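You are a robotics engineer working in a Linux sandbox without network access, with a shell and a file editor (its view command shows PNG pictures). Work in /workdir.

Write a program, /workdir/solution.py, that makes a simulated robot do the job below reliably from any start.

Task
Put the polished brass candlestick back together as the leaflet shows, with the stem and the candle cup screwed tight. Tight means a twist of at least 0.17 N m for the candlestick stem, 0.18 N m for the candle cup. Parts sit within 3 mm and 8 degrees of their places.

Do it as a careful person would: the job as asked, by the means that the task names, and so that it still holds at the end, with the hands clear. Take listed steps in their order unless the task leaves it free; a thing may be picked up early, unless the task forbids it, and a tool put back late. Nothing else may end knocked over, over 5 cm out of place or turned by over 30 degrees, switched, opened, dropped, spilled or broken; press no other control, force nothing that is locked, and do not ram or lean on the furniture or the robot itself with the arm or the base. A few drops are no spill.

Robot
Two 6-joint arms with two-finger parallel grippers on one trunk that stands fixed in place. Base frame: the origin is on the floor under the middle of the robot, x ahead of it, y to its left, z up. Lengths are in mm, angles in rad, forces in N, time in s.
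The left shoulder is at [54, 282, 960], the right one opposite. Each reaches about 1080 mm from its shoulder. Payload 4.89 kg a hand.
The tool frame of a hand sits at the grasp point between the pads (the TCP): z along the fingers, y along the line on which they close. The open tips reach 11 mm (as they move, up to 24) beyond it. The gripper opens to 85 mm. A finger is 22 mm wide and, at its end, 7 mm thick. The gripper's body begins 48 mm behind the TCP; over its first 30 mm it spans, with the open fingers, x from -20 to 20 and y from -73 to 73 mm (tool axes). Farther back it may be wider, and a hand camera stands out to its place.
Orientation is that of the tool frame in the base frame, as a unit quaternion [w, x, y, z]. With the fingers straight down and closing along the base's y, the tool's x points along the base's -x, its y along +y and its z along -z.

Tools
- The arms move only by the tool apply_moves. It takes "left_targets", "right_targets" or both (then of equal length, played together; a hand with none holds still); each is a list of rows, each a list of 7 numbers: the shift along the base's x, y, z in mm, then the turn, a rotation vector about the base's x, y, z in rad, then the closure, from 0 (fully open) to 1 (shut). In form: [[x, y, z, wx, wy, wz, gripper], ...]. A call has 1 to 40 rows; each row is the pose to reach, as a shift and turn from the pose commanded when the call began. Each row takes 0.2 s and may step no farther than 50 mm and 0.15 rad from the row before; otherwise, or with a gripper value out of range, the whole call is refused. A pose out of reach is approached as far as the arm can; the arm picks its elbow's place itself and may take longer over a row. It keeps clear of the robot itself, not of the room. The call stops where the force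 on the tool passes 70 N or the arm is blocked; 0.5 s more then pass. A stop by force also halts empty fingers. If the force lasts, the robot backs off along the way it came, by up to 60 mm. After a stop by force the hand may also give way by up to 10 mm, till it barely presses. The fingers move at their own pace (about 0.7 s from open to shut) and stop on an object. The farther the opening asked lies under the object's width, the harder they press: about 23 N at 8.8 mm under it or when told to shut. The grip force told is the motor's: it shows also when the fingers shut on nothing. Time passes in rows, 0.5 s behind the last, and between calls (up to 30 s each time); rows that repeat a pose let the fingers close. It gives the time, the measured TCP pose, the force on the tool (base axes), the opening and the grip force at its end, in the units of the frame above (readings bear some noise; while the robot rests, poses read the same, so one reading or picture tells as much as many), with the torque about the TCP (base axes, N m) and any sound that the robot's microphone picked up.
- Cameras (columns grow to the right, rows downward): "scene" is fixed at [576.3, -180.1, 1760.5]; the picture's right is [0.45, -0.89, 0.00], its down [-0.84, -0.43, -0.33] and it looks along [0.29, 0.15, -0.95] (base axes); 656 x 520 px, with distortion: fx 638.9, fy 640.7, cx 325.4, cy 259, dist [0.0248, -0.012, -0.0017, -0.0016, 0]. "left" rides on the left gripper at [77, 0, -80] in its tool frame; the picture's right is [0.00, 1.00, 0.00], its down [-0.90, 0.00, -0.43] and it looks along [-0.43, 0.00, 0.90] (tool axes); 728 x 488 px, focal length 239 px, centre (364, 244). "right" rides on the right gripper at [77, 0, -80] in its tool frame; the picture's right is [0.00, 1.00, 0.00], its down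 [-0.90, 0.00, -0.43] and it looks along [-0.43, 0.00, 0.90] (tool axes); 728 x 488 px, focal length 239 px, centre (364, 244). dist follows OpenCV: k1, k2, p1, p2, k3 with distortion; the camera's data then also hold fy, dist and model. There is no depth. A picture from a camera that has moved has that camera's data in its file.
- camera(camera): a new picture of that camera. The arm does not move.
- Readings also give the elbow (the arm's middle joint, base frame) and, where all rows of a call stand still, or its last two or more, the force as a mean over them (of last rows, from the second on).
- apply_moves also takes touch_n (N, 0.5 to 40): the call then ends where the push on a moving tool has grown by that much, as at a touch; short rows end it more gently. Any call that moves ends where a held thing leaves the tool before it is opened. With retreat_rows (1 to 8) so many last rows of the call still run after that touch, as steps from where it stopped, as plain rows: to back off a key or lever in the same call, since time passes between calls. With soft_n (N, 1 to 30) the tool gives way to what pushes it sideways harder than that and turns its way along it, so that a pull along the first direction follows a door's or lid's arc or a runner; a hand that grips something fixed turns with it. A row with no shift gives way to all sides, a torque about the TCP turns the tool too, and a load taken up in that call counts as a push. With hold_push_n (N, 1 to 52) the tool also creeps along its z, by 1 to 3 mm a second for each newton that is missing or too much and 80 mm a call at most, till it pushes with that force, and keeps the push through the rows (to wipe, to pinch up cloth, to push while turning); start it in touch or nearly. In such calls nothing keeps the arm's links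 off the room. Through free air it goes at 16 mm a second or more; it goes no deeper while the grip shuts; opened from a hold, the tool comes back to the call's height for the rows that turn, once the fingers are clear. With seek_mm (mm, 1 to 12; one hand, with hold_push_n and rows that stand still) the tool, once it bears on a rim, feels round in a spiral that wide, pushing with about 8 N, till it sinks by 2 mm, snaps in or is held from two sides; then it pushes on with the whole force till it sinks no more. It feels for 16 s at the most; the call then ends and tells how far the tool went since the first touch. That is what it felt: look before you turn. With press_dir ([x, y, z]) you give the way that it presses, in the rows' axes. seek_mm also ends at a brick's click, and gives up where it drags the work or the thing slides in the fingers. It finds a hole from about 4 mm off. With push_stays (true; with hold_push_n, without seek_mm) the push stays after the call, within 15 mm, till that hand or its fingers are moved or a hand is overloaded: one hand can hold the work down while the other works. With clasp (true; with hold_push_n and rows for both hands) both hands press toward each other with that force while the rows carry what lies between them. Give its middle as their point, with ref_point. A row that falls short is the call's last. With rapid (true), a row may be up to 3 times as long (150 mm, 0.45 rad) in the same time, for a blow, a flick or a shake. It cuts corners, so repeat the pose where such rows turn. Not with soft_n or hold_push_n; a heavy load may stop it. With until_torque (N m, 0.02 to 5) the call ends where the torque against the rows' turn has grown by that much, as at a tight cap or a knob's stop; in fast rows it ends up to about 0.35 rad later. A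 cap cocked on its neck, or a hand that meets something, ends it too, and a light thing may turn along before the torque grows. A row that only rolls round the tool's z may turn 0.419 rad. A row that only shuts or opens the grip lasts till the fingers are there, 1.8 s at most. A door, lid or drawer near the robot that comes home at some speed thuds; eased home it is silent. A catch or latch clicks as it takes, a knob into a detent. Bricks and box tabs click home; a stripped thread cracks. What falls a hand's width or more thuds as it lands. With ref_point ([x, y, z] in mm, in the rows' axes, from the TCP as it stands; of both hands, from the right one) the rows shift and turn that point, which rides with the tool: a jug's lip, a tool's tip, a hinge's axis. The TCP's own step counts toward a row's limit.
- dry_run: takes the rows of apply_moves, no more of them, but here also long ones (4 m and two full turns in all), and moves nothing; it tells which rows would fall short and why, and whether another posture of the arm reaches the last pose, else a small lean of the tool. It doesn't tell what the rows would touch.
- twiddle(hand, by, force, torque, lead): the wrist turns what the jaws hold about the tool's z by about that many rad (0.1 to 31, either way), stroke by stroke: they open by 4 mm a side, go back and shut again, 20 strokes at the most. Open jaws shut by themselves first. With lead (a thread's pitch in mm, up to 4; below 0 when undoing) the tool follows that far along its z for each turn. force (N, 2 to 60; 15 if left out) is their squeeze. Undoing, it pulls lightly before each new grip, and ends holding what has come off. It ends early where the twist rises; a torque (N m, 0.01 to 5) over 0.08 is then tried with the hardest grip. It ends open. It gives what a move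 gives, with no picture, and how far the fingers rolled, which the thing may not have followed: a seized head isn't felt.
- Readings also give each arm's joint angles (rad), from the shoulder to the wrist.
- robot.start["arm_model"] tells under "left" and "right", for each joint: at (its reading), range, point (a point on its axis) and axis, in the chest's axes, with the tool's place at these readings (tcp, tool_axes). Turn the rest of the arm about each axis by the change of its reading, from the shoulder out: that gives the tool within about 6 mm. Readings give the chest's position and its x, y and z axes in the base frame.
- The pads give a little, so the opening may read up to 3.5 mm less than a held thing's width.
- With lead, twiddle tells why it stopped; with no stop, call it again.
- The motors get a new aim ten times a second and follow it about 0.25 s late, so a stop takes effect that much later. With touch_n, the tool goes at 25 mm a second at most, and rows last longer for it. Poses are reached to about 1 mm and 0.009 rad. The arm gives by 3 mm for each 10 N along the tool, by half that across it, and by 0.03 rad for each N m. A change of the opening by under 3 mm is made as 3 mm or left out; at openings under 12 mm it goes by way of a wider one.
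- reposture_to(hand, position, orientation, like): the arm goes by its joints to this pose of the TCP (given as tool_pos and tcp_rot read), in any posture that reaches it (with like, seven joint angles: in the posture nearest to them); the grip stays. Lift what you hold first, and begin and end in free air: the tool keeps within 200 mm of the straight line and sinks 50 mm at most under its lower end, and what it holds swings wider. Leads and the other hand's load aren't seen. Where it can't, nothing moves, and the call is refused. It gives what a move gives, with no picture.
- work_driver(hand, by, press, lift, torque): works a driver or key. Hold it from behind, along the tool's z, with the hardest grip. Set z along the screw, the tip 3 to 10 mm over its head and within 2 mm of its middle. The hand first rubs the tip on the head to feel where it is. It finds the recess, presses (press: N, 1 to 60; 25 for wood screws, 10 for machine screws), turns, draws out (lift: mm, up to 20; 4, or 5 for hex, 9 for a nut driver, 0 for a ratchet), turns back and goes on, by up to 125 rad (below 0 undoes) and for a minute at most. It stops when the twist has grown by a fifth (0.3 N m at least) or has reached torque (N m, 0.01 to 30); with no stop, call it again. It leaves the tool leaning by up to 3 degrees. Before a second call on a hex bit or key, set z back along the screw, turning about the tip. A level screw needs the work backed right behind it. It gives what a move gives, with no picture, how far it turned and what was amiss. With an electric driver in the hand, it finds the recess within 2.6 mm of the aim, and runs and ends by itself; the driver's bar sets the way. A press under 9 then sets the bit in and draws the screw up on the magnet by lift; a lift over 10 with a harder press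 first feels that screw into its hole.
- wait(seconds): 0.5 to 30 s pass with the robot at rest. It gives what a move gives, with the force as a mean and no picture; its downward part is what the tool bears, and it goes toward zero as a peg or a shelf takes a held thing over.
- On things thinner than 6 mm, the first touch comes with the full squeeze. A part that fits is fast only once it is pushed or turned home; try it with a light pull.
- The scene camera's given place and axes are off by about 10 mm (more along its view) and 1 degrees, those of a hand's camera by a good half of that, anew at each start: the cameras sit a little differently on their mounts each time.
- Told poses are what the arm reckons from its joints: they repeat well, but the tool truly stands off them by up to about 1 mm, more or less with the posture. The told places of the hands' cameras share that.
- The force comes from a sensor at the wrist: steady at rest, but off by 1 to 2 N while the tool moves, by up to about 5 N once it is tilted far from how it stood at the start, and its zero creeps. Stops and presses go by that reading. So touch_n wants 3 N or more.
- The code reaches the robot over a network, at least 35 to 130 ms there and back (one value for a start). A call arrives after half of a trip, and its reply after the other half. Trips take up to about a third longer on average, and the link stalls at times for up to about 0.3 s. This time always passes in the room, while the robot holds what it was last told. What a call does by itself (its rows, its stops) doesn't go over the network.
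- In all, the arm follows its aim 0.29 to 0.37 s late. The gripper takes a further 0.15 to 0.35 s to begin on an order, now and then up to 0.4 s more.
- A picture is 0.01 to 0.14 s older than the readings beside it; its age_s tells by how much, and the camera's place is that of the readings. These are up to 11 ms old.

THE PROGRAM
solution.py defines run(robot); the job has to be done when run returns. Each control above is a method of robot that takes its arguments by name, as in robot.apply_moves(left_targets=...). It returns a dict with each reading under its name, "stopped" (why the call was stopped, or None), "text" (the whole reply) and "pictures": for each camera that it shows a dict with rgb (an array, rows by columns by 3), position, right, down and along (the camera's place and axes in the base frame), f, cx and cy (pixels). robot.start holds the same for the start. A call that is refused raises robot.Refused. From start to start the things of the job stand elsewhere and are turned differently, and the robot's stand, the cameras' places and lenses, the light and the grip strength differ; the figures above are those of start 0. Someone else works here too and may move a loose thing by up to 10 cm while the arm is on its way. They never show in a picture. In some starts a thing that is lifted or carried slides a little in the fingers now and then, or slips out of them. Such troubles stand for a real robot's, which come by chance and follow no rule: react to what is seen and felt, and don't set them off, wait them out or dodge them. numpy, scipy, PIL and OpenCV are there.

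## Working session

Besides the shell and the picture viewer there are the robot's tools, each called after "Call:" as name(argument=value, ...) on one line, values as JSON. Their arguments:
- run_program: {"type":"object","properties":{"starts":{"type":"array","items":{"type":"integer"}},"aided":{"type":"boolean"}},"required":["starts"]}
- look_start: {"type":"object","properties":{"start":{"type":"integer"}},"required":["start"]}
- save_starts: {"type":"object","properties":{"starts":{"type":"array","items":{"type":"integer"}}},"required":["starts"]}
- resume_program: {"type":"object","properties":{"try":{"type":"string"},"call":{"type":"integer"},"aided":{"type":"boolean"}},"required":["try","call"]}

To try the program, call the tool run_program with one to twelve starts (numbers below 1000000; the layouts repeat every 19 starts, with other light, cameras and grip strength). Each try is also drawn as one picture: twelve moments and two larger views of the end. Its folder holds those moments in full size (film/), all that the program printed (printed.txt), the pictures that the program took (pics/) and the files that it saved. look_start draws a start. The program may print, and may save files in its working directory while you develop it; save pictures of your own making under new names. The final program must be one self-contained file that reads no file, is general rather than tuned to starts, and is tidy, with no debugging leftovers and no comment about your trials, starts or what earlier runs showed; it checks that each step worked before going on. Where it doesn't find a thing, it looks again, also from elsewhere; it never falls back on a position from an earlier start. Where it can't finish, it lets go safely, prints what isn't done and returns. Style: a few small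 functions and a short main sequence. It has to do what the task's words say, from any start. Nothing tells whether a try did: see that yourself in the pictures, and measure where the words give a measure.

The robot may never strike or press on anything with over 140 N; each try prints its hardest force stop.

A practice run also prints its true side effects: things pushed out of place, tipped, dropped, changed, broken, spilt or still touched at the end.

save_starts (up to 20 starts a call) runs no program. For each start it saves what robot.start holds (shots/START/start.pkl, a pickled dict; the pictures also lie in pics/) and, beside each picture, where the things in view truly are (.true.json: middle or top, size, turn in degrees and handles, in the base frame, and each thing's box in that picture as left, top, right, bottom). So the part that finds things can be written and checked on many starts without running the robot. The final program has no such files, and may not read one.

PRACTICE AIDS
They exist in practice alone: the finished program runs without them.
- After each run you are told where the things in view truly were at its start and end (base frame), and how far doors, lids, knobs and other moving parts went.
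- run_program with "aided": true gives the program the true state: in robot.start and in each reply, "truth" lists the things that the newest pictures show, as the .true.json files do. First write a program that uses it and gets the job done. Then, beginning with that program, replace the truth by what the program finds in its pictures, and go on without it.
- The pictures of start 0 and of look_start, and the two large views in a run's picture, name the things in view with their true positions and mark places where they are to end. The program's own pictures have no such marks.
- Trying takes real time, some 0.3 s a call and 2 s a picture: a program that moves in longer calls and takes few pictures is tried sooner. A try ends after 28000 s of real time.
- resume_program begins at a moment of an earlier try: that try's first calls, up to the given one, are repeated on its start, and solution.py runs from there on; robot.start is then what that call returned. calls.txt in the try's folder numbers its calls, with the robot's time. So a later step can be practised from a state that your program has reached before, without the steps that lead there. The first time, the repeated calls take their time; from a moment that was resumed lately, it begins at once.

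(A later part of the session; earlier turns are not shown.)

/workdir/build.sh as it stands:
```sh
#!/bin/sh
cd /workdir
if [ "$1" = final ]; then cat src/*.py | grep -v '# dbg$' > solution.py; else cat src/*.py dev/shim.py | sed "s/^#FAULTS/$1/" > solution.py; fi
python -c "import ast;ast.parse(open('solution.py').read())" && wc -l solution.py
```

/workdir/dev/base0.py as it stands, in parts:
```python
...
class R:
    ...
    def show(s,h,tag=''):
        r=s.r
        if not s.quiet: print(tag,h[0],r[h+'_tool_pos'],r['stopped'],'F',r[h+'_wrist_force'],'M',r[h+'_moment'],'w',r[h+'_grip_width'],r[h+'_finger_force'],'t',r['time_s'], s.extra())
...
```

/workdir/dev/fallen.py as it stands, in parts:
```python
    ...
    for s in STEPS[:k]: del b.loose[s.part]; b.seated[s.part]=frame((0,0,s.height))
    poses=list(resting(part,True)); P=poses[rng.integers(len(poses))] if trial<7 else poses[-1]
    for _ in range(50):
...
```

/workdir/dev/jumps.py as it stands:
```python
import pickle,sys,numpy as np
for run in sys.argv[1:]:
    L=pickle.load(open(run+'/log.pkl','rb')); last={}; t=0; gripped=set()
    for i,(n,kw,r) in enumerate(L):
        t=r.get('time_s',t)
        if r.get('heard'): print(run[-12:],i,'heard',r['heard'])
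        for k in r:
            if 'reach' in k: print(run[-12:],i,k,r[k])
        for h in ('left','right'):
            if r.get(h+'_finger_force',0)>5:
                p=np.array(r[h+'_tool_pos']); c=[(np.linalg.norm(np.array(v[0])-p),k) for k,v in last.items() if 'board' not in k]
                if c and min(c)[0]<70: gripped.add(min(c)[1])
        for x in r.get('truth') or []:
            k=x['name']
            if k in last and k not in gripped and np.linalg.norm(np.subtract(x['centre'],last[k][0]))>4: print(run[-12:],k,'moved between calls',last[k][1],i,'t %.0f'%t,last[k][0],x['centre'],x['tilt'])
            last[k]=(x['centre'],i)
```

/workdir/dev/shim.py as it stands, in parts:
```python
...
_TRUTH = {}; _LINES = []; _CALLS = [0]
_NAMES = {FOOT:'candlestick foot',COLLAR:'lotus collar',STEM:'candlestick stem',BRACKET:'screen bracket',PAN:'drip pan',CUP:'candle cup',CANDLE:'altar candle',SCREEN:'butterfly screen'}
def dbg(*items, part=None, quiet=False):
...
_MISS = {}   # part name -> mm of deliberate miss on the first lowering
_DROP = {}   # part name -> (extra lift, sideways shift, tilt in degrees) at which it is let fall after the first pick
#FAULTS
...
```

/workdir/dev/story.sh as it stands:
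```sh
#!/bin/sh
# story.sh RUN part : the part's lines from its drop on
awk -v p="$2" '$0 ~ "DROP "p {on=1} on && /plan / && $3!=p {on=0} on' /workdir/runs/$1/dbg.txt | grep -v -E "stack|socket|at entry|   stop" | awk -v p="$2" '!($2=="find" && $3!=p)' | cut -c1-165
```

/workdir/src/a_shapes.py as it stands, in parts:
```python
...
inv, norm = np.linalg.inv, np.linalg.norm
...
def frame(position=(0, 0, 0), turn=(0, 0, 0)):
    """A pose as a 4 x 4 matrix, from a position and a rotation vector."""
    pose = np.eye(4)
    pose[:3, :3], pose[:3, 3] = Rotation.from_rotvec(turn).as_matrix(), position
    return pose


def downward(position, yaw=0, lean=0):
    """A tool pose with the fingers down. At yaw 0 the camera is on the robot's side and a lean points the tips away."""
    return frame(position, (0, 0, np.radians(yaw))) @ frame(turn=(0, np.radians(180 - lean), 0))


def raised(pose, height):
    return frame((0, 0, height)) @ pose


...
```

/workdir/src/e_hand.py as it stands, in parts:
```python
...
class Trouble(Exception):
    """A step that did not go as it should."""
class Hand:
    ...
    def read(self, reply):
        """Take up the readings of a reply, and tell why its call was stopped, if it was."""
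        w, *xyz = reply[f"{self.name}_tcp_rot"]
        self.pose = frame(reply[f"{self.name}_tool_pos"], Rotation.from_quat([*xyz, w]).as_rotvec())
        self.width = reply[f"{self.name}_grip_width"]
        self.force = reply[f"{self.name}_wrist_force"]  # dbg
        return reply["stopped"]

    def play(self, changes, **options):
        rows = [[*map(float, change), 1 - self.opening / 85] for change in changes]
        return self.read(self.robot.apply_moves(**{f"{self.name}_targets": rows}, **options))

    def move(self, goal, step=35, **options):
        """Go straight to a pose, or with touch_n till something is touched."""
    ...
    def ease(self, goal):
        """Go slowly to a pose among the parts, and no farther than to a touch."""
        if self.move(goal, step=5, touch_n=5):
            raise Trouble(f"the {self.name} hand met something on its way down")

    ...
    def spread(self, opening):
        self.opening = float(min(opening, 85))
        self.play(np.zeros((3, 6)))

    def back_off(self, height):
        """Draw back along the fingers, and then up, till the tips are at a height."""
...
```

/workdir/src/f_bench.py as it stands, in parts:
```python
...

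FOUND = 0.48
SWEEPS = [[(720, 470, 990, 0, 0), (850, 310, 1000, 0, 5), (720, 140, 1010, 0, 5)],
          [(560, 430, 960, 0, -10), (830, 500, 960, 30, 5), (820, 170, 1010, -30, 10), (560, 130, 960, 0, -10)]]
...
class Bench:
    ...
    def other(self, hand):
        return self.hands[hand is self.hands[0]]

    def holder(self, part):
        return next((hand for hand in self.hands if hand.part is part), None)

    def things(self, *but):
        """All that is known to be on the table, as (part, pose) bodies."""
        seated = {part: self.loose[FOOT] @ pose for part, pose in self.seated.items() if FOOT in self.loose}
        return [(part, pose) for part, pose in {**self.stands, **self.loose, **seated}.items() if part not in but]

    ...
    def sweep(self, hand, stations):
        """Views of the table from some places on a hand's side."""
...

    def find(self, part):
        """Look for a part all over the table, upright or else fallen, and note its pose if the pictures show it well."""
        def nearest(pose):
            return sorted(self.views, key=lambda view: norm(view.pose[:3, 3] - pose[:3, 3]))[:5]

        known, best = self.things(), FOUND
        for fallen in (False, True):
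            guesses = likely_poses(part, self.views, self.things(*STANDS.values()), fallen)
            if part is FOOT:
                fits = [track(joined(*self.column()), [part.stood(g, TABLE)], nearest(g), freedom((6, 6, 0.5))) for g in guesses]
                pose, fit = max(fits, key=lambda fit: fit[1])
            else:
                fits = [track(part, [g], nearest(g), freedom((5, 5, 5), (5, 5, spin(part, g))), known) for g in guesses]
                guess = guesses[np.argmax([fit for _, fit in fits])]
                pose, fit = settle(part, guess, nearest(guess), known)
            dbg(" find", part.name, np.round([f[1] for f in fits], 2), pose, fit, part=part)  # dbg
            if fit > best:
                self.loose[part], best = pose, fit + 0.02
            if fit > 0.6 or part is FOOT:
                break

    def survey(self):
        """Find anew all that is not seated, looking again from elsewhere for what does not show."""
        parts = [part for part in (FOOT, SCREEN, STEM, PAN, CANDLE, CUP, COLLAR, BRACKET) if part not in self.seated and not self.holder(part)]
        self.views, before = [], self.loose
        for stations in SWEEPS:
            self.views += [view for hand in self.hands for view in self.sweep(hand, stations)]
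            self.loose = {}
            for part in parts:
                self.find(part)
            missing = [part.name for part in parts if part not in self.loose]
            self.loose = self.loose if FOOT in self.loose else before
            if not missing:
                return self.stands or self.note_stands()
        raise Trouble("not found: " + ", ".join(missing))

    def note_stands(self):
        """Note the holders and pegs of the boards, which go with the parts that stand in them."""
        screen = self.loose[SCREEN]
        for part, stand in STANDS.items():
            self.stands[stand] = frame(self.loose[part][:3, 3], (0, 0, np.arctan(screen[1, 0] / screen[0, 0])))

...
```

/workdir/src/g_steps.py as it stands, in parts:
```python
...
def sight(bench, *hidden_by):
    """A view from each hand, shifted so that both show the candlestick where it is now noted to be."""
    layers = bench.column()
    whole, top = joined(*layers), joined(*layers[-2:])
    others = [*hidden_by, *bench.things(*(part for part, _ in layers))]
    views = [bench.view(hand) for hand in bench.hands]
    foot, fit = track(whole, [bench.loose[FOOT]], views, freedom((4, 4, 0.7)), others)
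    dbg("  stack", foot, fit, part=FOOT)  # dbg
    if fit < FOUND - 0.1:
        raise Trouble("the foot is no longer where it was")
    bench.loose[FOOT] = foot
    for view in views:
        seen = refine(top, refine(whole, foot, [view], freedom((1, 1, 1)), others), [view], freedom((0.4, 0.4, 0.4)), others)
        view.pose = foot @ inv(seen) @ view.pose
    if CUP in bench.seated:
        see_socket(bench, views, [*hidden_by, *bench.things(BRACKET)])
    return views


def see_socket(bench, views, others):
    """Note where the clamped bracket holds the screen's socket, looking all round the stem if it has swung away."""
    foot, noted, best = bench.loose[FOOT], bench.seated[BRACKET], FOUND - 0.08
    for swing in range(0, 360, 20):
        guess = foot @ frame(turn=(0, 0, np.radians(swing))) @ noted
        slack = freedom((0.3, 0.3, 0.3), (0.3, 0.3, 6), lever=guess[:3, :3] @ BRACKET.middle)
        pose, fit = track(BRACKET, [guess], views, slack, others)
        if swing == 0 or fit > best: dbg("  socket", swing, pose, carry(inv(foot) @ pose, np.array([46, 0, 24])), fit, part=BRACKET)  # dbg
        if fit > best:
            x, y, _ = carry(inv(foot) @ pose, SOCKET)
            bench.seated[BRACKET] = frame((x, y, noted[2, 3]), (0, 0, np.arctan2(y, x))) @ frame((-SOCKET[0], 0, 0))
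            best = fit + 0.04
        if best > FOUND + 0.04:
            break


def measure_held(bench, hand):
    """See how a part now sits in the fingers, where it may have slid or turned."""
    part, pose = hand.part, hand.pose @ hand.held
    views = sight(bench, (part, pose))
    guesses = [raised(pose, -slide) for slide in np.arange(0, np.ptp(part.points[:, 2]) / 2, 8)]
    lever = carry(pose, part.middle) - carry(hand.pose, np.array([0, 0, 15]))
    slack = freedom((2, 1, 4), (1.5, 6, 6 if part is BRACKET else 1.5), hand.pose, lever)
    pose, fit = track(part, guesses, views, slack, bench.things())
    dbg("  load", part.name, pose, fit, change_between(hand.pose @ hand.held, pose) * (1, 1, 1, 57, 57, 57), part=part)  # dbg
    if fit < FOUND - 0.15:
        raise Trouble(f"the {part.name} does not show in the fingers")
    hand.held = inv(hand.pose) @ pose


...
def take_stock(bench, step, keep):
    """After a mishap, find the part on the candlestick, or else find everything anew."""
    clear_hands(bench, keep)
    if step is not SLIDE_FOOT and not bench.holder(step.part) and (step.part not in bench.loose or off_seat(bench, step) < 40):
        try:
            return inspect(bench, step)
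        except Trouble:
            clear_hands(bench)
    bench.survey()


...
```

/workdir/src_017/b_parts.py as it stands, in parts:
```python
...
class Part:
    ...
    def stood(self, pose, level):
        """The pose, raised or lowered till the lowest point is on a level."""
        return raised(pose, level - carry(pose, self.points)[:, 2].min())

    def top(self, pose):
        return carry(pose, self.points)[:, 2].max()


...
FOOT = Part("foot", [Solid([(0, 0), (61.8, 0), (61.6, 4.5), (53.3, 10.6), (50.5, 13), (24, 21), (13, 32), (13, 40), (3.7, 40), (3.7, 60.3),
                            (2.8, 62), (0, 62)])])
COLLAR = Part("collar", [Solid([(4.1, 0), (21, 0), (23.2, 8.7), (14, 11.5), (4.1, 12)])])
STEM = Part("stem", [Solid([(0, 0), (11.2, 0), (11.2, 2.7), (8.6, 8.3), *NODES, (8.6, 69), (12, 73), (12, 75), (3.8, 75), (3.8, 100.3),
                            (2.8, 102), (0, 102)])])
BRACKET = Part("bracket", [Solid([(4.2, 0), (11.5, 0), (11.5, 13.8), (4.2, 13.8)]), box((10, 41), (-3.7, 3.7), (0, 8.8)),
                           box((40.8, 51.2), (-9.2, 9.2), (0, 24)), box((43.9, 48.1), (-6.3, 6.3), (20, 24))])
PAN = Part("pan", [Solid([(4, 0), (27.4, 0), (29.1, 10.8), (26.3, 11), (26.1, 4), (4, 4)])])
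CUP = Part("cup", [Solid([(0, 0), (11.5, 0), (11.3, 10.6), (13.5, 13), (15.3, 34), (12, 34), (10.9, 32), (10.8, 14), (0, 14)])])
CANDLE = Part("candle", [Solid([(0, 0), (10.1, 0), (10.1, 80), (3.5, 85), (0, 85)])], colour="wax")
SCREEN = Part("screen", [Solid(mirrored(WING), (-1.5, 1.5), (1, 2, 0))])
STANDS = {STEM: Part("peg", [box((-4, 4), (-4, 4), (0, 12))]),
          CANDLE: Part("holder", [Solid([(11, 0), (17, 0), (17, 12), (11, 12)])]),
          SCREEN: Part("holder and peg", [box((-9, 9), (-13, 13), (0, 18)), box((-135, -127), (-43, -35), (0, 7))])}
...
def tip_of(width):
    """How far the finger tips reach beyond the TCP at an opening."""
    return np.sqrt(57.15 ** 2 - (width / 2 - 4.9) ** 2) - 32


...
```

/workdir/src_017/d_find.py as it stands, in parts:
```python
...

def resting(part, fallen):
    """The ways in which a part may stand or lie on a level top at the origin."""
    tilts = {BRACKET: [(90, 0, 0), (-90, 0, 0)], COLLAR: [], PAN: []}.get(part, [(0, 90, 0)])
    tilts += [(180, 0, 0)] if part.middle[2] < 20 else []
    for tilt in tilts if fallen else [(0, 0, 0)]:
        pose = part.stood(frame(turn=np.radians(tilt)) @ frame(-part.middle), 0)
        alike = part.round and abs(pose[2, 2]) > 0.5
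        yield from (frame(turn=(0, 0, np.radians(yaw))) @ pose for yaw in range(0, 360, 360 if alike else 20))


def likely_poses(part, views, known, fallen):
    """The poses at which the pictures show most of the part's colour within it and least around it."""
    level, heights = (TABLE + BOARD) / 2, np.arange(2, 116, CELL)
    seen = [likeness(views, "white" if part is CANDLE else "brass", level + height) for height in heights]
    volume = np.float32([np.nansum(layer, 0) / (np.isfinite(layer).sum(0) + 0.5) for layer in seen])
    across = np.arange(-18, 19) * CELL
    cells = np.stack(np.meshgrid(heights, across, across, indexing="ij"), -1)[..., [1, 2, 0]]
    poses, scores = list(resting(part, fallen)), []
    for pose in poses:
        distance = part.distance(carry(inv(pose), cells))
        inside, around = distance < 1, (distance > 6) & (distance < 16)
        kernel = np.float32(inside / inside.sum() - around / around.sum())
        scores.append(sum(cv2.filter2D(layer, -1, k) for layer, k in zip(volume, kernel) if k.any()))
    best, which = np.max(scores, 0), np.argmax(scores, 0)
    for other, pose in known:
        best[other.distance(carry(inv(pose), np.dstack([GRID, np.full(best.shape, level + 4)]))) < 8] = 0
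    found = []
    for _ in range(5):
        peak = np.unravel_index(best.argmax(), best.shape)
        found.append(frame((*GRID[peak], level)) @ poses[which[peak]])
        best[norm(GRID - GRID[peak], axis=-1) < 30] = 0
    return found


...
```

View /workdir/tmp/a.png

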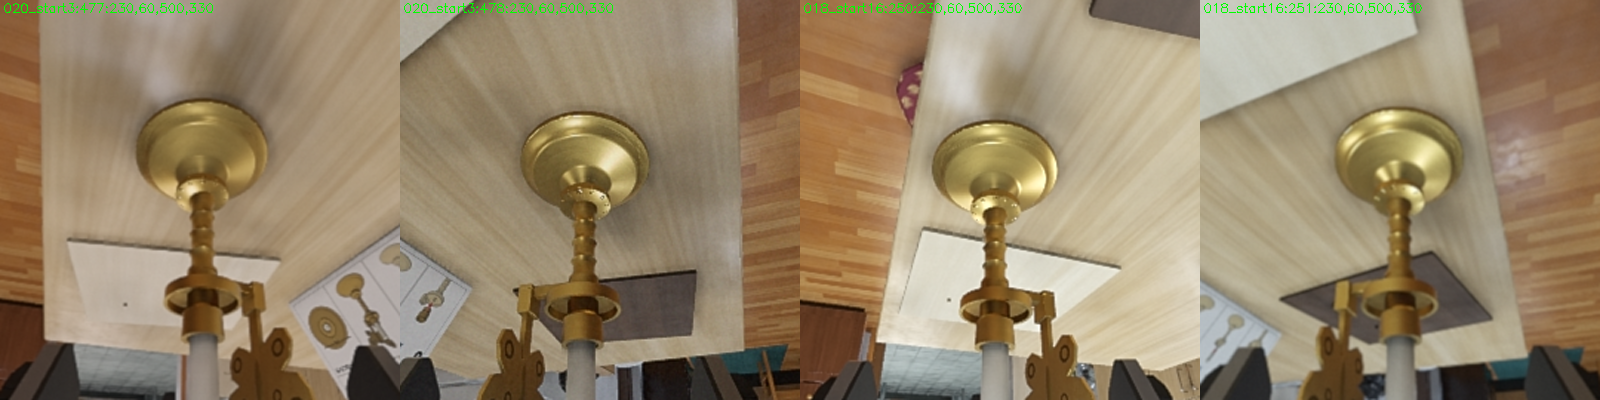

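```bash
cd /workdir; python - <<'EOF'
def sub(path, old, new, n=1):
    s=open(path).read(); assert s.count(old)==n,(path,old,s.count(old)); open(path,'w').write(s.replace(old,new))
G='src/g_steps.py'; F='src/f_bench.py'; D='src/d_find.py'
sub(F,'FOUND = 0.48\n','FOUND, SHOWN = 0.48, 0.42  # the fit that a part needs to be found anywhere, and to be seen where it is expected\n')
sub(G,'FOUND - 0.15','SHOWN',2); sub(G,'FOUND - 0.1:','SHOWN:'); sub(G,'FOUND - 0.08','SHOWN',2)
s=open(D).read()
a=s.index('def resting'); b=s.index('def likely_poses')
s=s[:a]+'''def rests(part):
    """The turns in degrees by which a part may come to rest, upright first."""
    lying = {FOOT: [], COLLAR: [], PAN: [], BRACKET: [(90, 0, 0), (-90, 0, 0)]}.get(part, [(0, 90, 0)])
    return [(0, 0, 0), *lying, *[(180, 0, 0)] * (part in (COLLAR, BRACKET, PAN, CUP))]


def resting(part, rest):
    """The poses of a part that rests in one way on a level top at the origin."""
    pose = part.stood(frame(turn=np.radians(rest)) @ frame(-part.middle), 0)
    alike = part.round and abs(pose[2, 2]) > 0.5
    return [frame(turn=(0, 0, np.radians(yaw))) @ pose for yaw in range(0, 360, 360 if alike else 20)]


'''+s[b:]
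open(D,'w').write(s)
sub(D,'def likely_poses(part, views, known, fallen):','def likely_poses(part, views, known, rest):')
sub(D,'list(resting(part, fallen)), []','resting(part, rest), []')
sub(F,'for fallen in (False, True):','for rest in rests(part):')
sub(F,'self.things(*STANDS.values()), fallen)','self.things(*STANDS.values()), rest)')
sub(F,'if fit > 0.6 or part is FOOT:','if best > 0.62 and not thorough:')
sub(F,'def find(self, part):','def find(self, part, thorough):')
s=open(F).read()
a=s.index('    def survey'); b=s.index('    def note_stands')
s=s[:a]+'''    def survey(self, wanted):
        """Find anew all that is neither seated nor held, looking again from elsewhere for what does not show."""
        parts = [part for part in (FOOT, SCREEN, STEM, PAN, CANDLE, CUP, COLLAR, BRACKET)
                 if part not in self.seated and not self.holder(part)]
        self.views, before = [], self.loose
        for stations in SWEEPS:
            self.views += [view for hand in self.hands for view in self.sweep(hand, stations)]
            self.loose = {}
            for part in parts:
                self.find(part, thorough=part is wanted)
            missing = [part for part in parts if part not in self.loose]
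            self.loose = {**before, **self.loose}
            if not missing:
                break
        lost = [part.name for part in missing if part in (FOOT, wanted) or part not in before]
        if lost:
            raise Trouble("not found: " + ", ".join(lost))
        if not self.stands:
            self.note_stands()

'''+s[b:]
open(F,'w').write(s)
sub(G,'bench.survey()','bench.survey(step.part)')
EOF
sed -i 's/poses=list(resting(part,True))/poses=[p for r in rests(part)[1:] for p in resting(part,r)]/' dev/fallen.py
cat >> dev/shim.py <<'EOF'
_tighten = tighten
def tighten(bench, step):
    _tighten(bench, step)
    if _PROBE:
        hand = min(bench.hands, key=lambda h: norm(h.pose[:2, 3] - bench.loose[FOOT][:2, 3]))
        grip = step.grips[0]
        tool = downward((*hand.pose[:2, 3], bench.loose[FOOT][2, 3] + step.height + grip.point[2] - grip.bite + tip_of(grip.width)), -23 * hand.side)
        hand.move(raised(tool, hand.pose[2, 3] - tool[2, 3])); hand.ease(tool); hand.spread(0)
        def note(k):
            r = bench.robot.wait(seconds=0.5); hand.read(r); bench.robot.camera(camera=bench.other(hand).name)
            dbg('PROBE', step.part.name, k, 'tool yaw %.2f' % np.degrees(np.arctan2(-hand.pose[0, 1], hand.pose[1, 1])), 'Mz %.3f' % r[hand.name + '_moment'][2],
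                [(_TRUTH[_NAMES[p]]['yaw']) for p in (FOOT, step.part)])
            return r[hand.name + '_moment'][2]
        m0 = note(0)
        for k in range(1, 16):
            hand.play([(0, 0, 0, 0, 0, _PROBE * 0.02)] * 3)
            if abs(note(k) - m0) > 0.33: break
        hand.spread(hand.width + 14); hand.back_off(step.part.top(bench.loose[step.part]) + 20)
        if _PROBE > 0: _tighten(bench, step)
EOF
sed -i 's/^_DROP = {}   /_PROBE = 0\n_DROP = {}   /' dev/shim.py
./build.sh "_PROBE = -1; _DROP = {'collar': (130, 0, -100), 'pan': (130, 0, -100), 'candle': (50, 30, 30), 'screen': (70, 0, 0)}"
```

```text
1209 solution.py
```

Call:
run_program(starts=[2,4], aided=true)

```text
start 2: the program ran to its end; ended at 1563 s after 703 calls; force stops 0; side effects: none; picture: runs/021_start2/film.png
truly, at the start (base frame, mm): candlestick foot middle [857.0, 38.0, 771.0], turned 124.0 degrees; lotus collar middle [775.0, 309.0, 754.0], turned -21.0 degrees; screen bracket middle [777.0, -364.0, 760.0], turned -58.0 degrees; drip pan middle [762.0, 412.0, 753.0], turned 56.0 degrees; altar candle middle [876.0, 280.0, 790.0], turned -81.0 degrees; butterfly screen middle [826.0, -295.0, 804.0], turned -87.0 degrees; candlestick stem middle [859.0, 389.0, 799.0], turned -81.0 degrees; candle cup middle [770.0, -293.0, 765.0], turned 125.0 degrees; first candlestick board middle [806.0, 340.0, 750.0], turned -81.0 degrees; second candlestick board middle [769.0, -298.0, 753.0], turned -87.0 degrees
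truly, at the end (base frame, mm): candlestick foot middle [768.0, -18.0, 771.0], turned 126.0 degrees; lotus collar middle [769.0, -18.0, 786.0], turned -29.0 degrees; screen bracket middle [788.0, -19.0, 879.0], turned -92.0 degrees; drip pan middle [769.0, -18.0, 886.0], turned 48.0 degrees; altar candle middle [839.0, 32.0, 783.0], turned 118.0 degrees; butterfly screen middle [826.0, -295.0, 804.0], turned -87.0 degrees; candlestick stem middle [768.0, -18.0, 843.0], turned -103.0 degrees; candle cup middle [768.0, -18.0, 902.0], turned 127.0 degrees; second candlestick board middle [769.0, -298.0, 753.0], turned -87.0 degrees; first candlestick board middle [806.0, 340.0, 750.0], turned -81.0 degrees
collar: the left hand stopped in row 18 (left hand): the arm was blocked; the commanded pose is now the measured one
pan: the left hand stopped in row 18 (left hand): the arm was blocked; the commanded pose is now the measured one
candle: let fall for practice
candle: the candle does not go on
candle: not found: candle
candle: not found: candle
candle: not found: candle
candle: not found: candle
candle: not found: candle
Stopped: the candle could not be put in its place. Not done: candle, screen

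start 4: the program ran to its end; ended at 1234 s after 526 calls; force stops 0; side effects: cs collar was dropped, not set down; cs pan was dropped, not set down; picture: runs/021_start4/film.png
truly, at the start (base frame, mm): candlestick foot middle [809.0, -100.0, 771.0], turned -55.0 degrees; lotus collar middle [948.0, 46.0, 754.0], turned 11.0 degrees; screen bracket middle [763.0, -400.0, 760.0], turned 177.0 degrees; drip pan middle [723.0, 147.0, 753.0], turned 163.0 degrees; altar candle middle [901.0, 105.0, 790.0], turned -85.0 degrees; butterfly screen middle [853.0, -445.0, 804.0], turned -94.0 degrees; candlestick stem middle [891.0, 214.0, 799.0], turned -85.0 degrees; candle cup middle [863.0, -538.0, 765.0], turned 25.0 degrees; first candlestick board middle [835.0, 169.0, 750.0], turned -85.0 degrees; second candlestick board middle [796.0, -441.0, 753.0], turned -94.0 degrees
truly, at the end (base frame, mm): candlestick foot middle [749.0, -82.0, 771.0], turned -55.0 degrees; lotus collar middle [749.0, -82.0, 786.0], turned -146.0 degrees; screen bracket middle [768.0, -80.0, 879.0], turned -84.0 degrees; drip pan middle [750.0, -82.0, 886.0], turned 164.0 degrees; altar candle middle [901.0, 105.0, 790.0], turned -85.0 degrees; butterfly screen middle [667.0, -734.0, 804.0], turned -100.0 degrees; candlestick stem middle [749.0, -82.0, 843.0], turned -99.0 degrees; candle cup middle [668.0, -815.0, 765.0], turned 20.0 degrees; first candlestick board middle [835.0, 169.0, 750.0], turned -85.0 degrees
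foot: the foot is no longer where it was
collar: let fall for practice
collar: the right hand stopped in row 5 (right hand): the arm was blocked; the commanded pose is now the measured one
collar: the right hand stopped in row 7 (right hand): the arm was blocked (forearm on something outside); the commanded pose is now the measured one
pan: let fall for practice
cup: the cup is no longer where it was
cup: the cup is no longer where it was
cup: no grip fits the cup where it is
cup: the right hand met something on its way down
cup: no grip fits the cup where it is
cup: the cup is no longer where it was
cup: not found: cup
Stopped: the cup could not be put in its place. Not done: cup, candle, screen
```

```bash
cd /workdir; ls runs/021_start2 runs/021_start4; grep PROBE runs/021_start2/dbg.txt runs/021_start4/dbg.txt | cut -d: -f2 | cut -c1-110; echo; dev/story.sh 021_start2 candle | head -50
```

```text
runs/021_start2:
calls.txt
dbg.txt
film
film.png
log.pkl
pics
printed.txt
solution.py
states.pkl

runs/021_start4:
calls.txt
dbg.txt
film
film.png
log.pkl
pics
printed.txt
solution.py
states.pkl
123 PROBE stem 0 tool yaw 23.07 Mz 0.030 [123.0, -94.0]
126 PROBE stem 1 tool yaw 22.37 Mz 0.240 [123.0, -94.0]
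129 PROBE stem 2 tool yaw 21.09 Mz 0.180 [123.0, -95.0]
132 PROBE stem 3 tool yaw 19.81 Mz 0.190 [123.0, -95.0]
135 PROBE stem 4 tool yaw 19.00 Mz 0.130 [123.0, -95.0]
138 PROBE stem 5 tool yaw 17.72 Mz 0.120 [123.0, -95.0]
141 PROBE stem 6 tool yaw 16.68 Mz 0.120 [123.0, -95.0]
144 PROBE stem 7 tool yaw 15.06 Mz 0.070 [123.0, -95.0]
147 PROBE stem 8 tool yaw 14.14 Mz 0.110 [123.0, -95.0]
150 PROBE stem 9 tool yaw 13.33 Mz 0.140 [123.0, -95.0]
153 PROBE stem 10 tool yaw 11.93 Mz 0.200 [123.0, -95.0]
156 PROBE stem 11 tool yaw 10.67 Mz 0.220 [123.0, -95.0]
159 PROBE stem 12 tool yaw 9.76 Mz 0.270 [123.0, -95.0]
162 PROBE stem 13 tool yaw 8.49 Mz 0.230 [122.0, -95.0]
165 PROBE stem 14 tool yaw 7.68 Mz 0.340 [122.0, -96.0]
168 PROBE stem 15 tool yaw 6.54 Mz 0.230 [122.0, -96.0]
286 PROBE cup 0 tool yaw 22.73 Mz 0.050 [126.0, 135.0]
289 PROBE cup 1 tool yaw 22.01 Mz 0.200 [126.0, 134.0]
292 PROBE cup 2 tool yaw 20.73 Mz 0.190 [126.0, 134.0]
295 PROBE cup 3 tool yaw 19.92 Mz 0.180 [126.0, 133.0]
298 PROBE cup 4 tool yaw 18.64 Mz 0.190 [126.0, 132.0]
301 PROBE cup 5 tool yaw 17.38 Mz 0.220 [126.0, 132.0]
304 PROBE cup 6 tool yaw 16.10 Mz 0.180 [126.0, 131.0]
307 PROBE cup 7 tool yaw 15.29 Mz 0.190 [126.0, 131.0]
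310 PROBE cup 8 tool yaw 14.01 Mz 0.210 [126.0, 130.0]
313 PROBE cup 9 tool yaw 12.75 Mz 0.200 [126.0, 130.0]
316 PROBE cup 10 tool yaw 11.48 Mz 0.190 [126.0, 129.0]
319 PROBE cup 11 tool yaw 10.44 Mz 0.190 [126.0, 129.0]
322 PROBE cup 12 tool yaw 9.29 Mz 0.200 [126.0, 128.0]
325 PROBE cup 13 tool yaw 8.15 Mz 0.190 [126.0, 128.0]
328 PROBE cup 14 tool yaw 7.23 Mz 0.250 [126.0, 127.0]
331 PROBE cup 15 tool yaw 5.84 Mz 0.180 [126.0, 127.0]
168 PROBE stem 0 tool yaw 23.18 Mz 0.010 [-55.0, -97.0]
171 PROBE stem 1 tool yaw 22.49 Mz 0.140 [-55.0, -98.0]
174 PROBE stem 2 tool yaw 21.20 Mz 0.140 [-55.0, -98.0]
177 PROBE stem 3 tool yaw 19.92 Mz 0.160 [-55.0, -98.0]
180 PROBE stem 4 tool yaw 18.89 Mz 0.180 [-55.0, -98.0]
183 PROBE stem 5 tool yaw 17.61 Mz 0.140 [-55.0, -98.0]
186 PROBE stem 6 tool yaw 16.44 Mz 0.130 [-55.0, -98.0]
189 PROBE stem 7 tool yaw 15.40 Mz 0.120 [-55.0, -98.0]
192 PROBE stem 8 tool yaw 14.01 Mz 0.120 [-55.0, -98.0]
195 PROBE stem 9 tool yaw 13.21 Mz 0.120 [-55.0, -98.0]
198 PROBE stem 10 tool yaw 11.82 Mz 0.080 [-55.0, -98.0]
201 PROBE stem 11 tool yaw 10.55 Mz 0.040 [-55.0, -98.0]
204 PROBE stem 12 tool yaw 9.76 Mz 0.080 [-55.0, -98.0]
207 PROBE stem 13 tool yaw 8.26 Mz 0.120 [-55.0, -98.0]
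210 PROBE stem 14 tool yaw 7.45 Mz 0.190 [-55.0, -98.0]
213 PROBE stem 15 tool yaw 6.19 Mz 0.150 [-55.0, -99.0]

350 DROP candle
350 TROUBLE let fall for practice
361   seen candle <768.6 -19.6 919.7 y-0 t3.7> 0.35 [-0.14 -0.82 19.4 3.6 -0.92 -0.01] ERR[-74.0 -53.3 212.1] t90 y164
383  find candle [0.21 0.31 0.31 0.16 0.2] <1046.5 -195.6 748.1 y0 t0.0> 0.31 ERR[204.5 -226.6 40.6] t90 y164
383  find candle [0.59 0.5 0.28 0.21 0.37] <878.5 20.2 750.1 y165 t90.0> 0.59 ERR[-4.4 0.5 0.1] t90 y164
383 plan candle left 42.00 20 44 <859.2 25.6 767.0 y-15 t0.0>
386  look candle <878.4 20.5 750.6 y169 t89.4> 0.62 0.62 ERR[-4.4 1.1 0.2] t90 y164
388  look candle <878.4 20.8 750.8 y155 t89.3> 0.65 0.63 ERR[-4.5 1.3 0.3] t90 y164
391  width 19.60 [-0.4, 0.9, -0.6]
392 meeting 14.76 [0 -0.71 -0.71] [-0 0.71 -0.7]
396  look candle <601.0 2.0 1031.4 y-90 t43.8> 0.46 0.46 ERR[0.2 -3.4 3.1] t135 y245
398  look candle <600.9 2.3 1031.6 y-90 t44.0> 0.47 0.43 ERR[0.1 -3.2 3.2] t135 y245
401  width 20.00 [2.2, -1.0, -1.5]
408   load candle <767.0 -19.0 964.7 y-90 t2.6> 0.68 [-1.87 -0.64 -0.53 -1.06 2.4 -0.15] ERR[-0.4 -0.1 3.2] t179 y236
411   load candle <766.5 -21.1 934.7 y-90 t1.1> 0.57 [-1.25 -1.49 0.12 -0.44 0.98 -0.22] ERR[0.2 -1.6 3.2] t178 y236
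413   rest [0.31 -0.14 17.1 -0.09 -0.13 0.1] [-0.7, -0.7, 1.1]
414   sought [0.44 -0.13 2.58 1.48 -2.42 0.13] [1.2, -0.3, 1.0]
417   load candle <768.4 -18.6 945.0 y-90 t2.6> 0.61 [0.25 0.91 0.27 0.49 0.73 0.15] ERR[0.2 -1.1 3.5] t177 y237
420   load candle <768.5 -19.0 936.7 y-90 t2.2> 0.63 [0.26 -0.52 1.62 2.01 -0.89 -0.21] ERR[0.1 -2.6 5.2] t179 y237
422   rest [0.47 -0.01 4.14 -0.07 -0.27 -0.17] [1.1, -0.2, 1.2]
425   load candle <768.1 -19.1 945.3 y-91 t0.4> 0.64 [-0.41 0.2 0.44 0.5 0.33 -0.34] ERR[0.1 -2.4 5.8] t178 y237
428   load candle <768.4 -19.8 934.7 y-89 t0.3> 0.63 [0.32 -0.02 -0.88 -0.09 -0.29 0.52] ERR[0.4 -2.5 4.2] t177 y238
430   rest [-0.15 0.11 4.05 0.31 -0.13 0] [1.4, -0.4, -0.1]
433   load candle <768.1 -19.2 945.5 y-91 t0.5> 0.65 [-0.22 -0.06 0.4 0.13 0.29 -0.58] ERR[0.3 -2.6 5.0] t178 y237
436   load candle <768.0 -18.9 934.7 y-90 t0.2> 0.63 [-0.13 -0.07 0.21 -0.08 0.06 -0.09] ERR[-0.0 -2.7 5.2] t177 y238
438   rest [0.19 -0.31 4.64 -0.18 -0.04 -0.21] [1.2, -1.2, 2.0]
439 TROUBLE the candle does not go on
447   rest [0.11 -0.62 5.58 -0.14 -0.02 -0.02] [0.9, -0.2, 0.5]
457   seen candle <768.8 -19.9 919.3 y-0 t3.4> 0.34 [-0.17 -0.65 18.9 3.1 -1.31 -0.01] ERR[-71.2 -54.2 178.8] t180 y208
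479  find candle [0.38 0.19 0.32 0.19 0.2] <838.9 31.0 744.7 y0 t0.4> 0.35 ERR[0.0 -1.3 4.2] t180 y208
479  find candle [0.28 0.38 0.21 0.24 0.35] <1034.8 -146.4 758.0 y99 t90.0> 0.38 ERR[189.4 -136.4 -25.0] t180 y208
499  find candle [0.38 0.2 0.3 0.37 0.24] <838.1 32.8 748.0 y0 t0.0> 0.36 ERR[-0.9 0.8 7.5] t180 y208
499  find candle [0.3 0.27 0.24 0.38 0.21] <1020.8 -65.3 758.0 y-79 t90.0> 0.38 ERR[189.8 -139.0 -25.0] t180 y208
499 TROUBLE not found: candle
507   seen candle <768.4 -19.6 918.6 y-0 t3.8> 0.33 [-0.46 -0.81 18.5 3.51 -1.32 -0.01] ERR[-71.6 -54.2 178.0] t180 y208
529  find candle [0.39 0.2 0.32 0.18 0.21] <838.9 30.8 744.7 y0 t0.2> 0.35 ERR[-0.0 -1.4 4.2] t180 y208
529  find candle [0.29 0.38 0.21 0.25 0.35] <1036.2 -146.1 758.0 y100 t90.0> 0.38 ERR[190.1 -136.2 -25.0] t180 y208
549  find candle [0.39 0.2 0.29 0.38 0.23] <838.3 33.1 747.9 y0 t0.0> 0.36 ERR[-0.7 1.1 7.4] t180 y208
549  find candle [0.27 0.27 0.24 0.36 0.27] <1040.4 -149.4 750.1 y98 t90.0> 0.36 ERR[195.6 -139.3 -32.9] t180 y208
549 TROUBLE not found: candle
557   seen candle <768.3 -19.3 919.0 y-0 t3.1> 0.34 [-0.44 -0.59 18.7 2.84 -1.19 -0.01] ERR[-71.6 -53.4 178.4] t180 y208
579  find candle [0.38 0.2 0.32 0.19 0.2] <838.8 30.9 744.9 y0 t0.4> 0.36 ERR[-0.1 -1.3 4.4] t180 y208
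579  find candle [0.29 0.22 0.38 0.25 0.35] <1035.4 -145.3 758.0 y99 t90.0> 0.38 ERR[189.9 -135.3 -25.0] t180 y208
599  find candle [0.38 0.21 0.3 0.37 0.24] <838.5 32.4 747.7 y0 t0.0> 0.37 ERR[-0.5 0.4 7.2] t180 y208
599  find candle [0.27 0.27 0.24 0.36 0.27] <1039.6 -146.6 750.3 y98 t90.0> 0.36 ERR[195.0 -136.5 -32.7] t180 y208
599 TROUBLE not found: candle
607   seen candle <768.6 -19.4 918.7 y-0 t3.6> 0.34 [-0.02 -0.65 18.3 3.49 -0.61 -0.01] ERR[-70.9 -54.0 178.1] t180 y208
629  find candle [0.39 0.19 0.32 0.18 0.2] <839.0 30.8 744.9 y0 t0.3> 0.36 ERR[0.1 -1.3 4.4] t180 y208
629  find candle [0.29 0.37 0.21 0.24 0.36] <1036.2 -146.4 758.0 y99 t90.0> 0.38 ERR[190.2 -136.5 -25.0] t180 y208
649  find candle [0.38 0.2 0.3 0.38 0.23] <838.5 32.4 747.6 y0 t0.0> 0.37 ERR[-0.5 0.4 7.1] t180 y208
```

```bash
cd /workdir; dev/story.sh 021_start4 collar; dev/story.sh 021_start4 pan; python dev/jumps.py runs/021_start4 runs/021_start2 | cut -c1-190
```

```text
 61 DROP collar
 61 TROUBLE let fall for practice
 66 TROUBLE the right hand stopped in row 5 (right hand): the arm was blocked; the commanded pose is now the measured one
 70 TROUBLE the right hand stopped in row 7 (right hand): the arm was blocked (forearm on something outside); the commanded pose is now the measured one
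 80   seen collar <748.7 -81.0 778.9 y-0 t1.0> 0.31 [-0.25 0.37 -0.47 0.74 -0.6 -0] ERR[-205.4 -141.1 -146.1] t64 y82
102  find collar [0.67 0.22 0.46 0.26 0.18] <1027.3 109.9 740.4 y0 t0.0> 0.67 ERR[73.3 49.9 -184.6] t64 y82
102  find collar [0.21 0.5 0.3 0.18 0.17] <1055.1 -246.5 758.6 y180 t8.4> 0.46 ERR[100.3 -306.8 -178.3] t64 y82
102 plan collar left 75.17 45 69 <1025.0 111.3 766.7 y-30 t25.0>
104  look collar <1027.6 109.4 740.6 y-0 t0.6> 0.60 0.60 ERR[73.6 49.4 -184.4] t64 y82
106  look collar <1027.5 109.3 740.9 y0 t1.4> 0.56 0.50 ERR[73.3 49.3 -184.1] t64 y82
109  at grip [-0.3 0.23 0.2 0.04 -0.01 -0.04] [0.7, -0.6, -0.6]
110  width 44.70 [0.9, -0.6, -0.4]
117   load collar <749.3 -80.6 847.9 y0 t1.6> 0.53 [1.03 0.19 0.63 1.31 0.47 0.29] ERR[-0.6 0.3 1.9] t178 y-54
120   load collar <748.8 -82.1 816.8 y0 t0.7> 0.49 [-0.17 -0.44 -0.21 -0.45 0.39 0.38] ERR[-0.1 -0.1 1.8] t179 y-55
122   rest [-0.02 -0.11 1.72 -0.19 -0 0.14] [0.7, -0.6, 0.8]
129   seen collar <749.2 -81.2 780.7 y-0 t1.0> 0.62 [0.17 0.43 1.42 0.96 -0.34 -0] ERR[0.2 0.7 0.7] t180 y-54
260 DROP pan
260 TROUBLE let fall for practice
271   seen pan <748.9 -81.1 879.8 y0 t4.1> 0.25 [0.01 0.13 -0.69 1.03 3.92 -0.01] ERR[-23.8 -201.2 132.3] t0 y253
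293  find pan [0.67 0.23 0.17 0.15 0.18] <772.1 121.1 747.6 y0 t0.0> 0.67 ERR[-0.9 1.1 0.1] t0 y253
293  find pan [0.21 0.13 0.11 0.18 0.38] <1058.8 -245.4 758.3 y179 t16.9> 0.37 ERR[284.3 -365.5 0.1] t0 y253
293 plan pan left 6.14 57 81 <772.1 121.1 769.1 y-30 t0.0>
295  look pan <772.7 120.3 748.1 y0 t0.9> 0.70 0.70 ERR[-0.4 0.4 0.6] t0 y253
297  look pan <772.3 120.2 748.4 y0 t0.6> 0.72 0.72 ERR[-0.8 0.2 0.9] t0 y253
300  at grip [-0.16 0.05 0.11 0.07 0.08 0.27] [-0.2, -0.4, -0.3]
301  width 57.60 [-0.2, -0.2, -0.2]
307   load pan <747.5 -81.6 938.3 y-1 t0.7> 0.62 [-0.01 0.2 -0.71 0.39 0.42 -0.69] ERR[-0.5 -0.7 -0.2] t1 y253
310   load pan <749.1 -81.7 908.7 y0 t0.6> 0.64 [-0.1 -0.07 -0.15 0.02 0.53 0.1] ERR[0.1 0.3 -0.8] t0 y254
312   rest [0.44 0.05 0.07 0.19 -0.08 0.03] [-0.1, -0.5, 0.3]
318   seen pan <749.5 -81.3 880.0 y0 t1.9> 0.72 [0.55 0.24 -0.36 0.31 1.88 -0] ERR[-0.3 0.7 -0.5] t0 y254
s/021_start4 candlestick foot moved between calls 24 25 t 59 [809.0, -100.0, 771.0] [749.0, -82.0, 771.0] 0
s/021_start4 59 right hand out of reach, approached as far as the arm can row 11 (row 11: joint 3 at its end (1 is at the shoulder); short by 1.0 mm and 0.087 rad)
s/021_start4 60 heard thud
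s/021_start4 screen bracket moved between calls 59 110 t 250 [763.0, -400.0, 760.0] [553.0, -675.0, 760.0] 0
s/021_start4 butterfly screen moved between calls 59 110 t 250 [853.0, -445.0, 804.0] [667.0, -734.0, 804.0] 9
s/021_start4 candle cup moved between calls 59 110 t 250 [863.0, -538.0, 765.0] [668.0, -815.0, 765.0] 0
s/021_start4 second candlestick board moved between calls 48 222 t 524 [796.0, -441.0, 753.0] [604.0, -718.0, 753.0] 0
s/021_start4 259 heard thud
s/021_start4 265 left hand out of reach, approached as far as the arm can row 2 (row 2: joint 4 at its end (1 is at the shoulder); short by 19.0 mm and 0.0 rad)
s/021_start4 candlestick leaflet moved between calls 415 416 t 962 [1119.0, -167.0, 873.0] [1125.0, -166.0, 873.0] 0
s/021_start2 48 left hand out of reach, approached as far as the arm can row 3 (row 3: joint 4 at its end (1 is at the shoulder); short by 23.0 mm and 0.017 rad)
s/021_start2 217 left hand out of reach, approached as far as the arm can row 2 (row 2: joint 4 at its end (1 is at the shoulder); short by 13.0 mm and 0.017 rad)
s/021_start2 348 left hand out of reach, approached as far as the arm can row 4 (row 4: joint 3 at its end (1 is at the shoulder); short by 6.0 mm and 0.105 rad)
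s/021_start2 355 left hand out of reach, approached as far as the arm can row 1 (row 1: joint 3 at its end (1 is at the shoulder); short by 26.0 mm and 0.0 rad)
s/021_start2 445 right hand out of reach, approached as far as the arm can row 5 (row 5: joint 3 at its end (1 is at the shoulder); short by 11.0 mm and 0.035 rad)
```

```bash
cd /workdir; ls; ls src dev runs; wc -l src/*; cat build.sh
```

```text
build.sh
dev
pics
runs
shots
solution.py
src
src_014
src_017
start0
tab.py
tmp
dev:
askew.py
base0.py
bundle.py
bundle2.py
cal0.py
cal1.py
cal12.pkl
cal12b.pkl
cal12c.pkl
cal12d.pkl
calls.py
cand.py
chk13.py
col.py
fallen.py
find1.py
find2.py
grip.py
grip2.py
grip3.py
jumps.py
kin.py
ld.py
lean.py
lines.pkl
mont.py
peg.py
picof.py
plans.py
rect.py
rect2.py
replay.py
rests.py
shim.py
sock.py
story.sh
surv.py
tr.py
viz.py
why.py
wood.py
yawof.py

runs:
003_start0
004_start12
005_start13
006_start13
007_start13
008_start13
009_start13
010_start1
010_start10
010_start11
010_start14
010_start16
010_start2
010_start3
010_start5
010_start6
010_start7
010_start8
010_start9
011_start19
011_start20
011_start21
011_start22
011_start23
011_start24
011_start25
011_start26
011_start27
011_start28
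012_start13
013_start0
013_start13
013_start4
013_start7
014_start0
014_start10
014_start15
014_start17
014_start3
014_start4
014_start7
014_start9
015_start4
016_start4
017_start1
017_start11
017_start12
017_start14
017_start16
017_start18
017_start2
017_start4
017_start5
017_start6
017_start7
017_start8
018_start16
018_start6
018_start7
019_start1
019_start2
020_start2
020_start3
021_start2
021_start4

src:
a_shapes.py
b_parts.py
c_vision.py
d_find.py
e_hand.py
f_bench.py
g_steps.py
  145 src/a_shapes.py
   86 src/b_parts.py
  139 src/c_vision.py
   68 src/d_find.py
  100 src/e_hand.py
  137 src/f_bench.py
  446 src/g_steps.py
 1121 total
#!/bin/sh
cd /workdir
if [ "$1" = final ]; then cat src/*.py | grep -v '# dbg$' > solution.py; else cat src/*.py dev/shim.py | sed "s/^#FAULTS/$1/" > solution.py; fi
python -c "import ast;ast.parse(open('solution.py').read())" && wc -l solution.py
```

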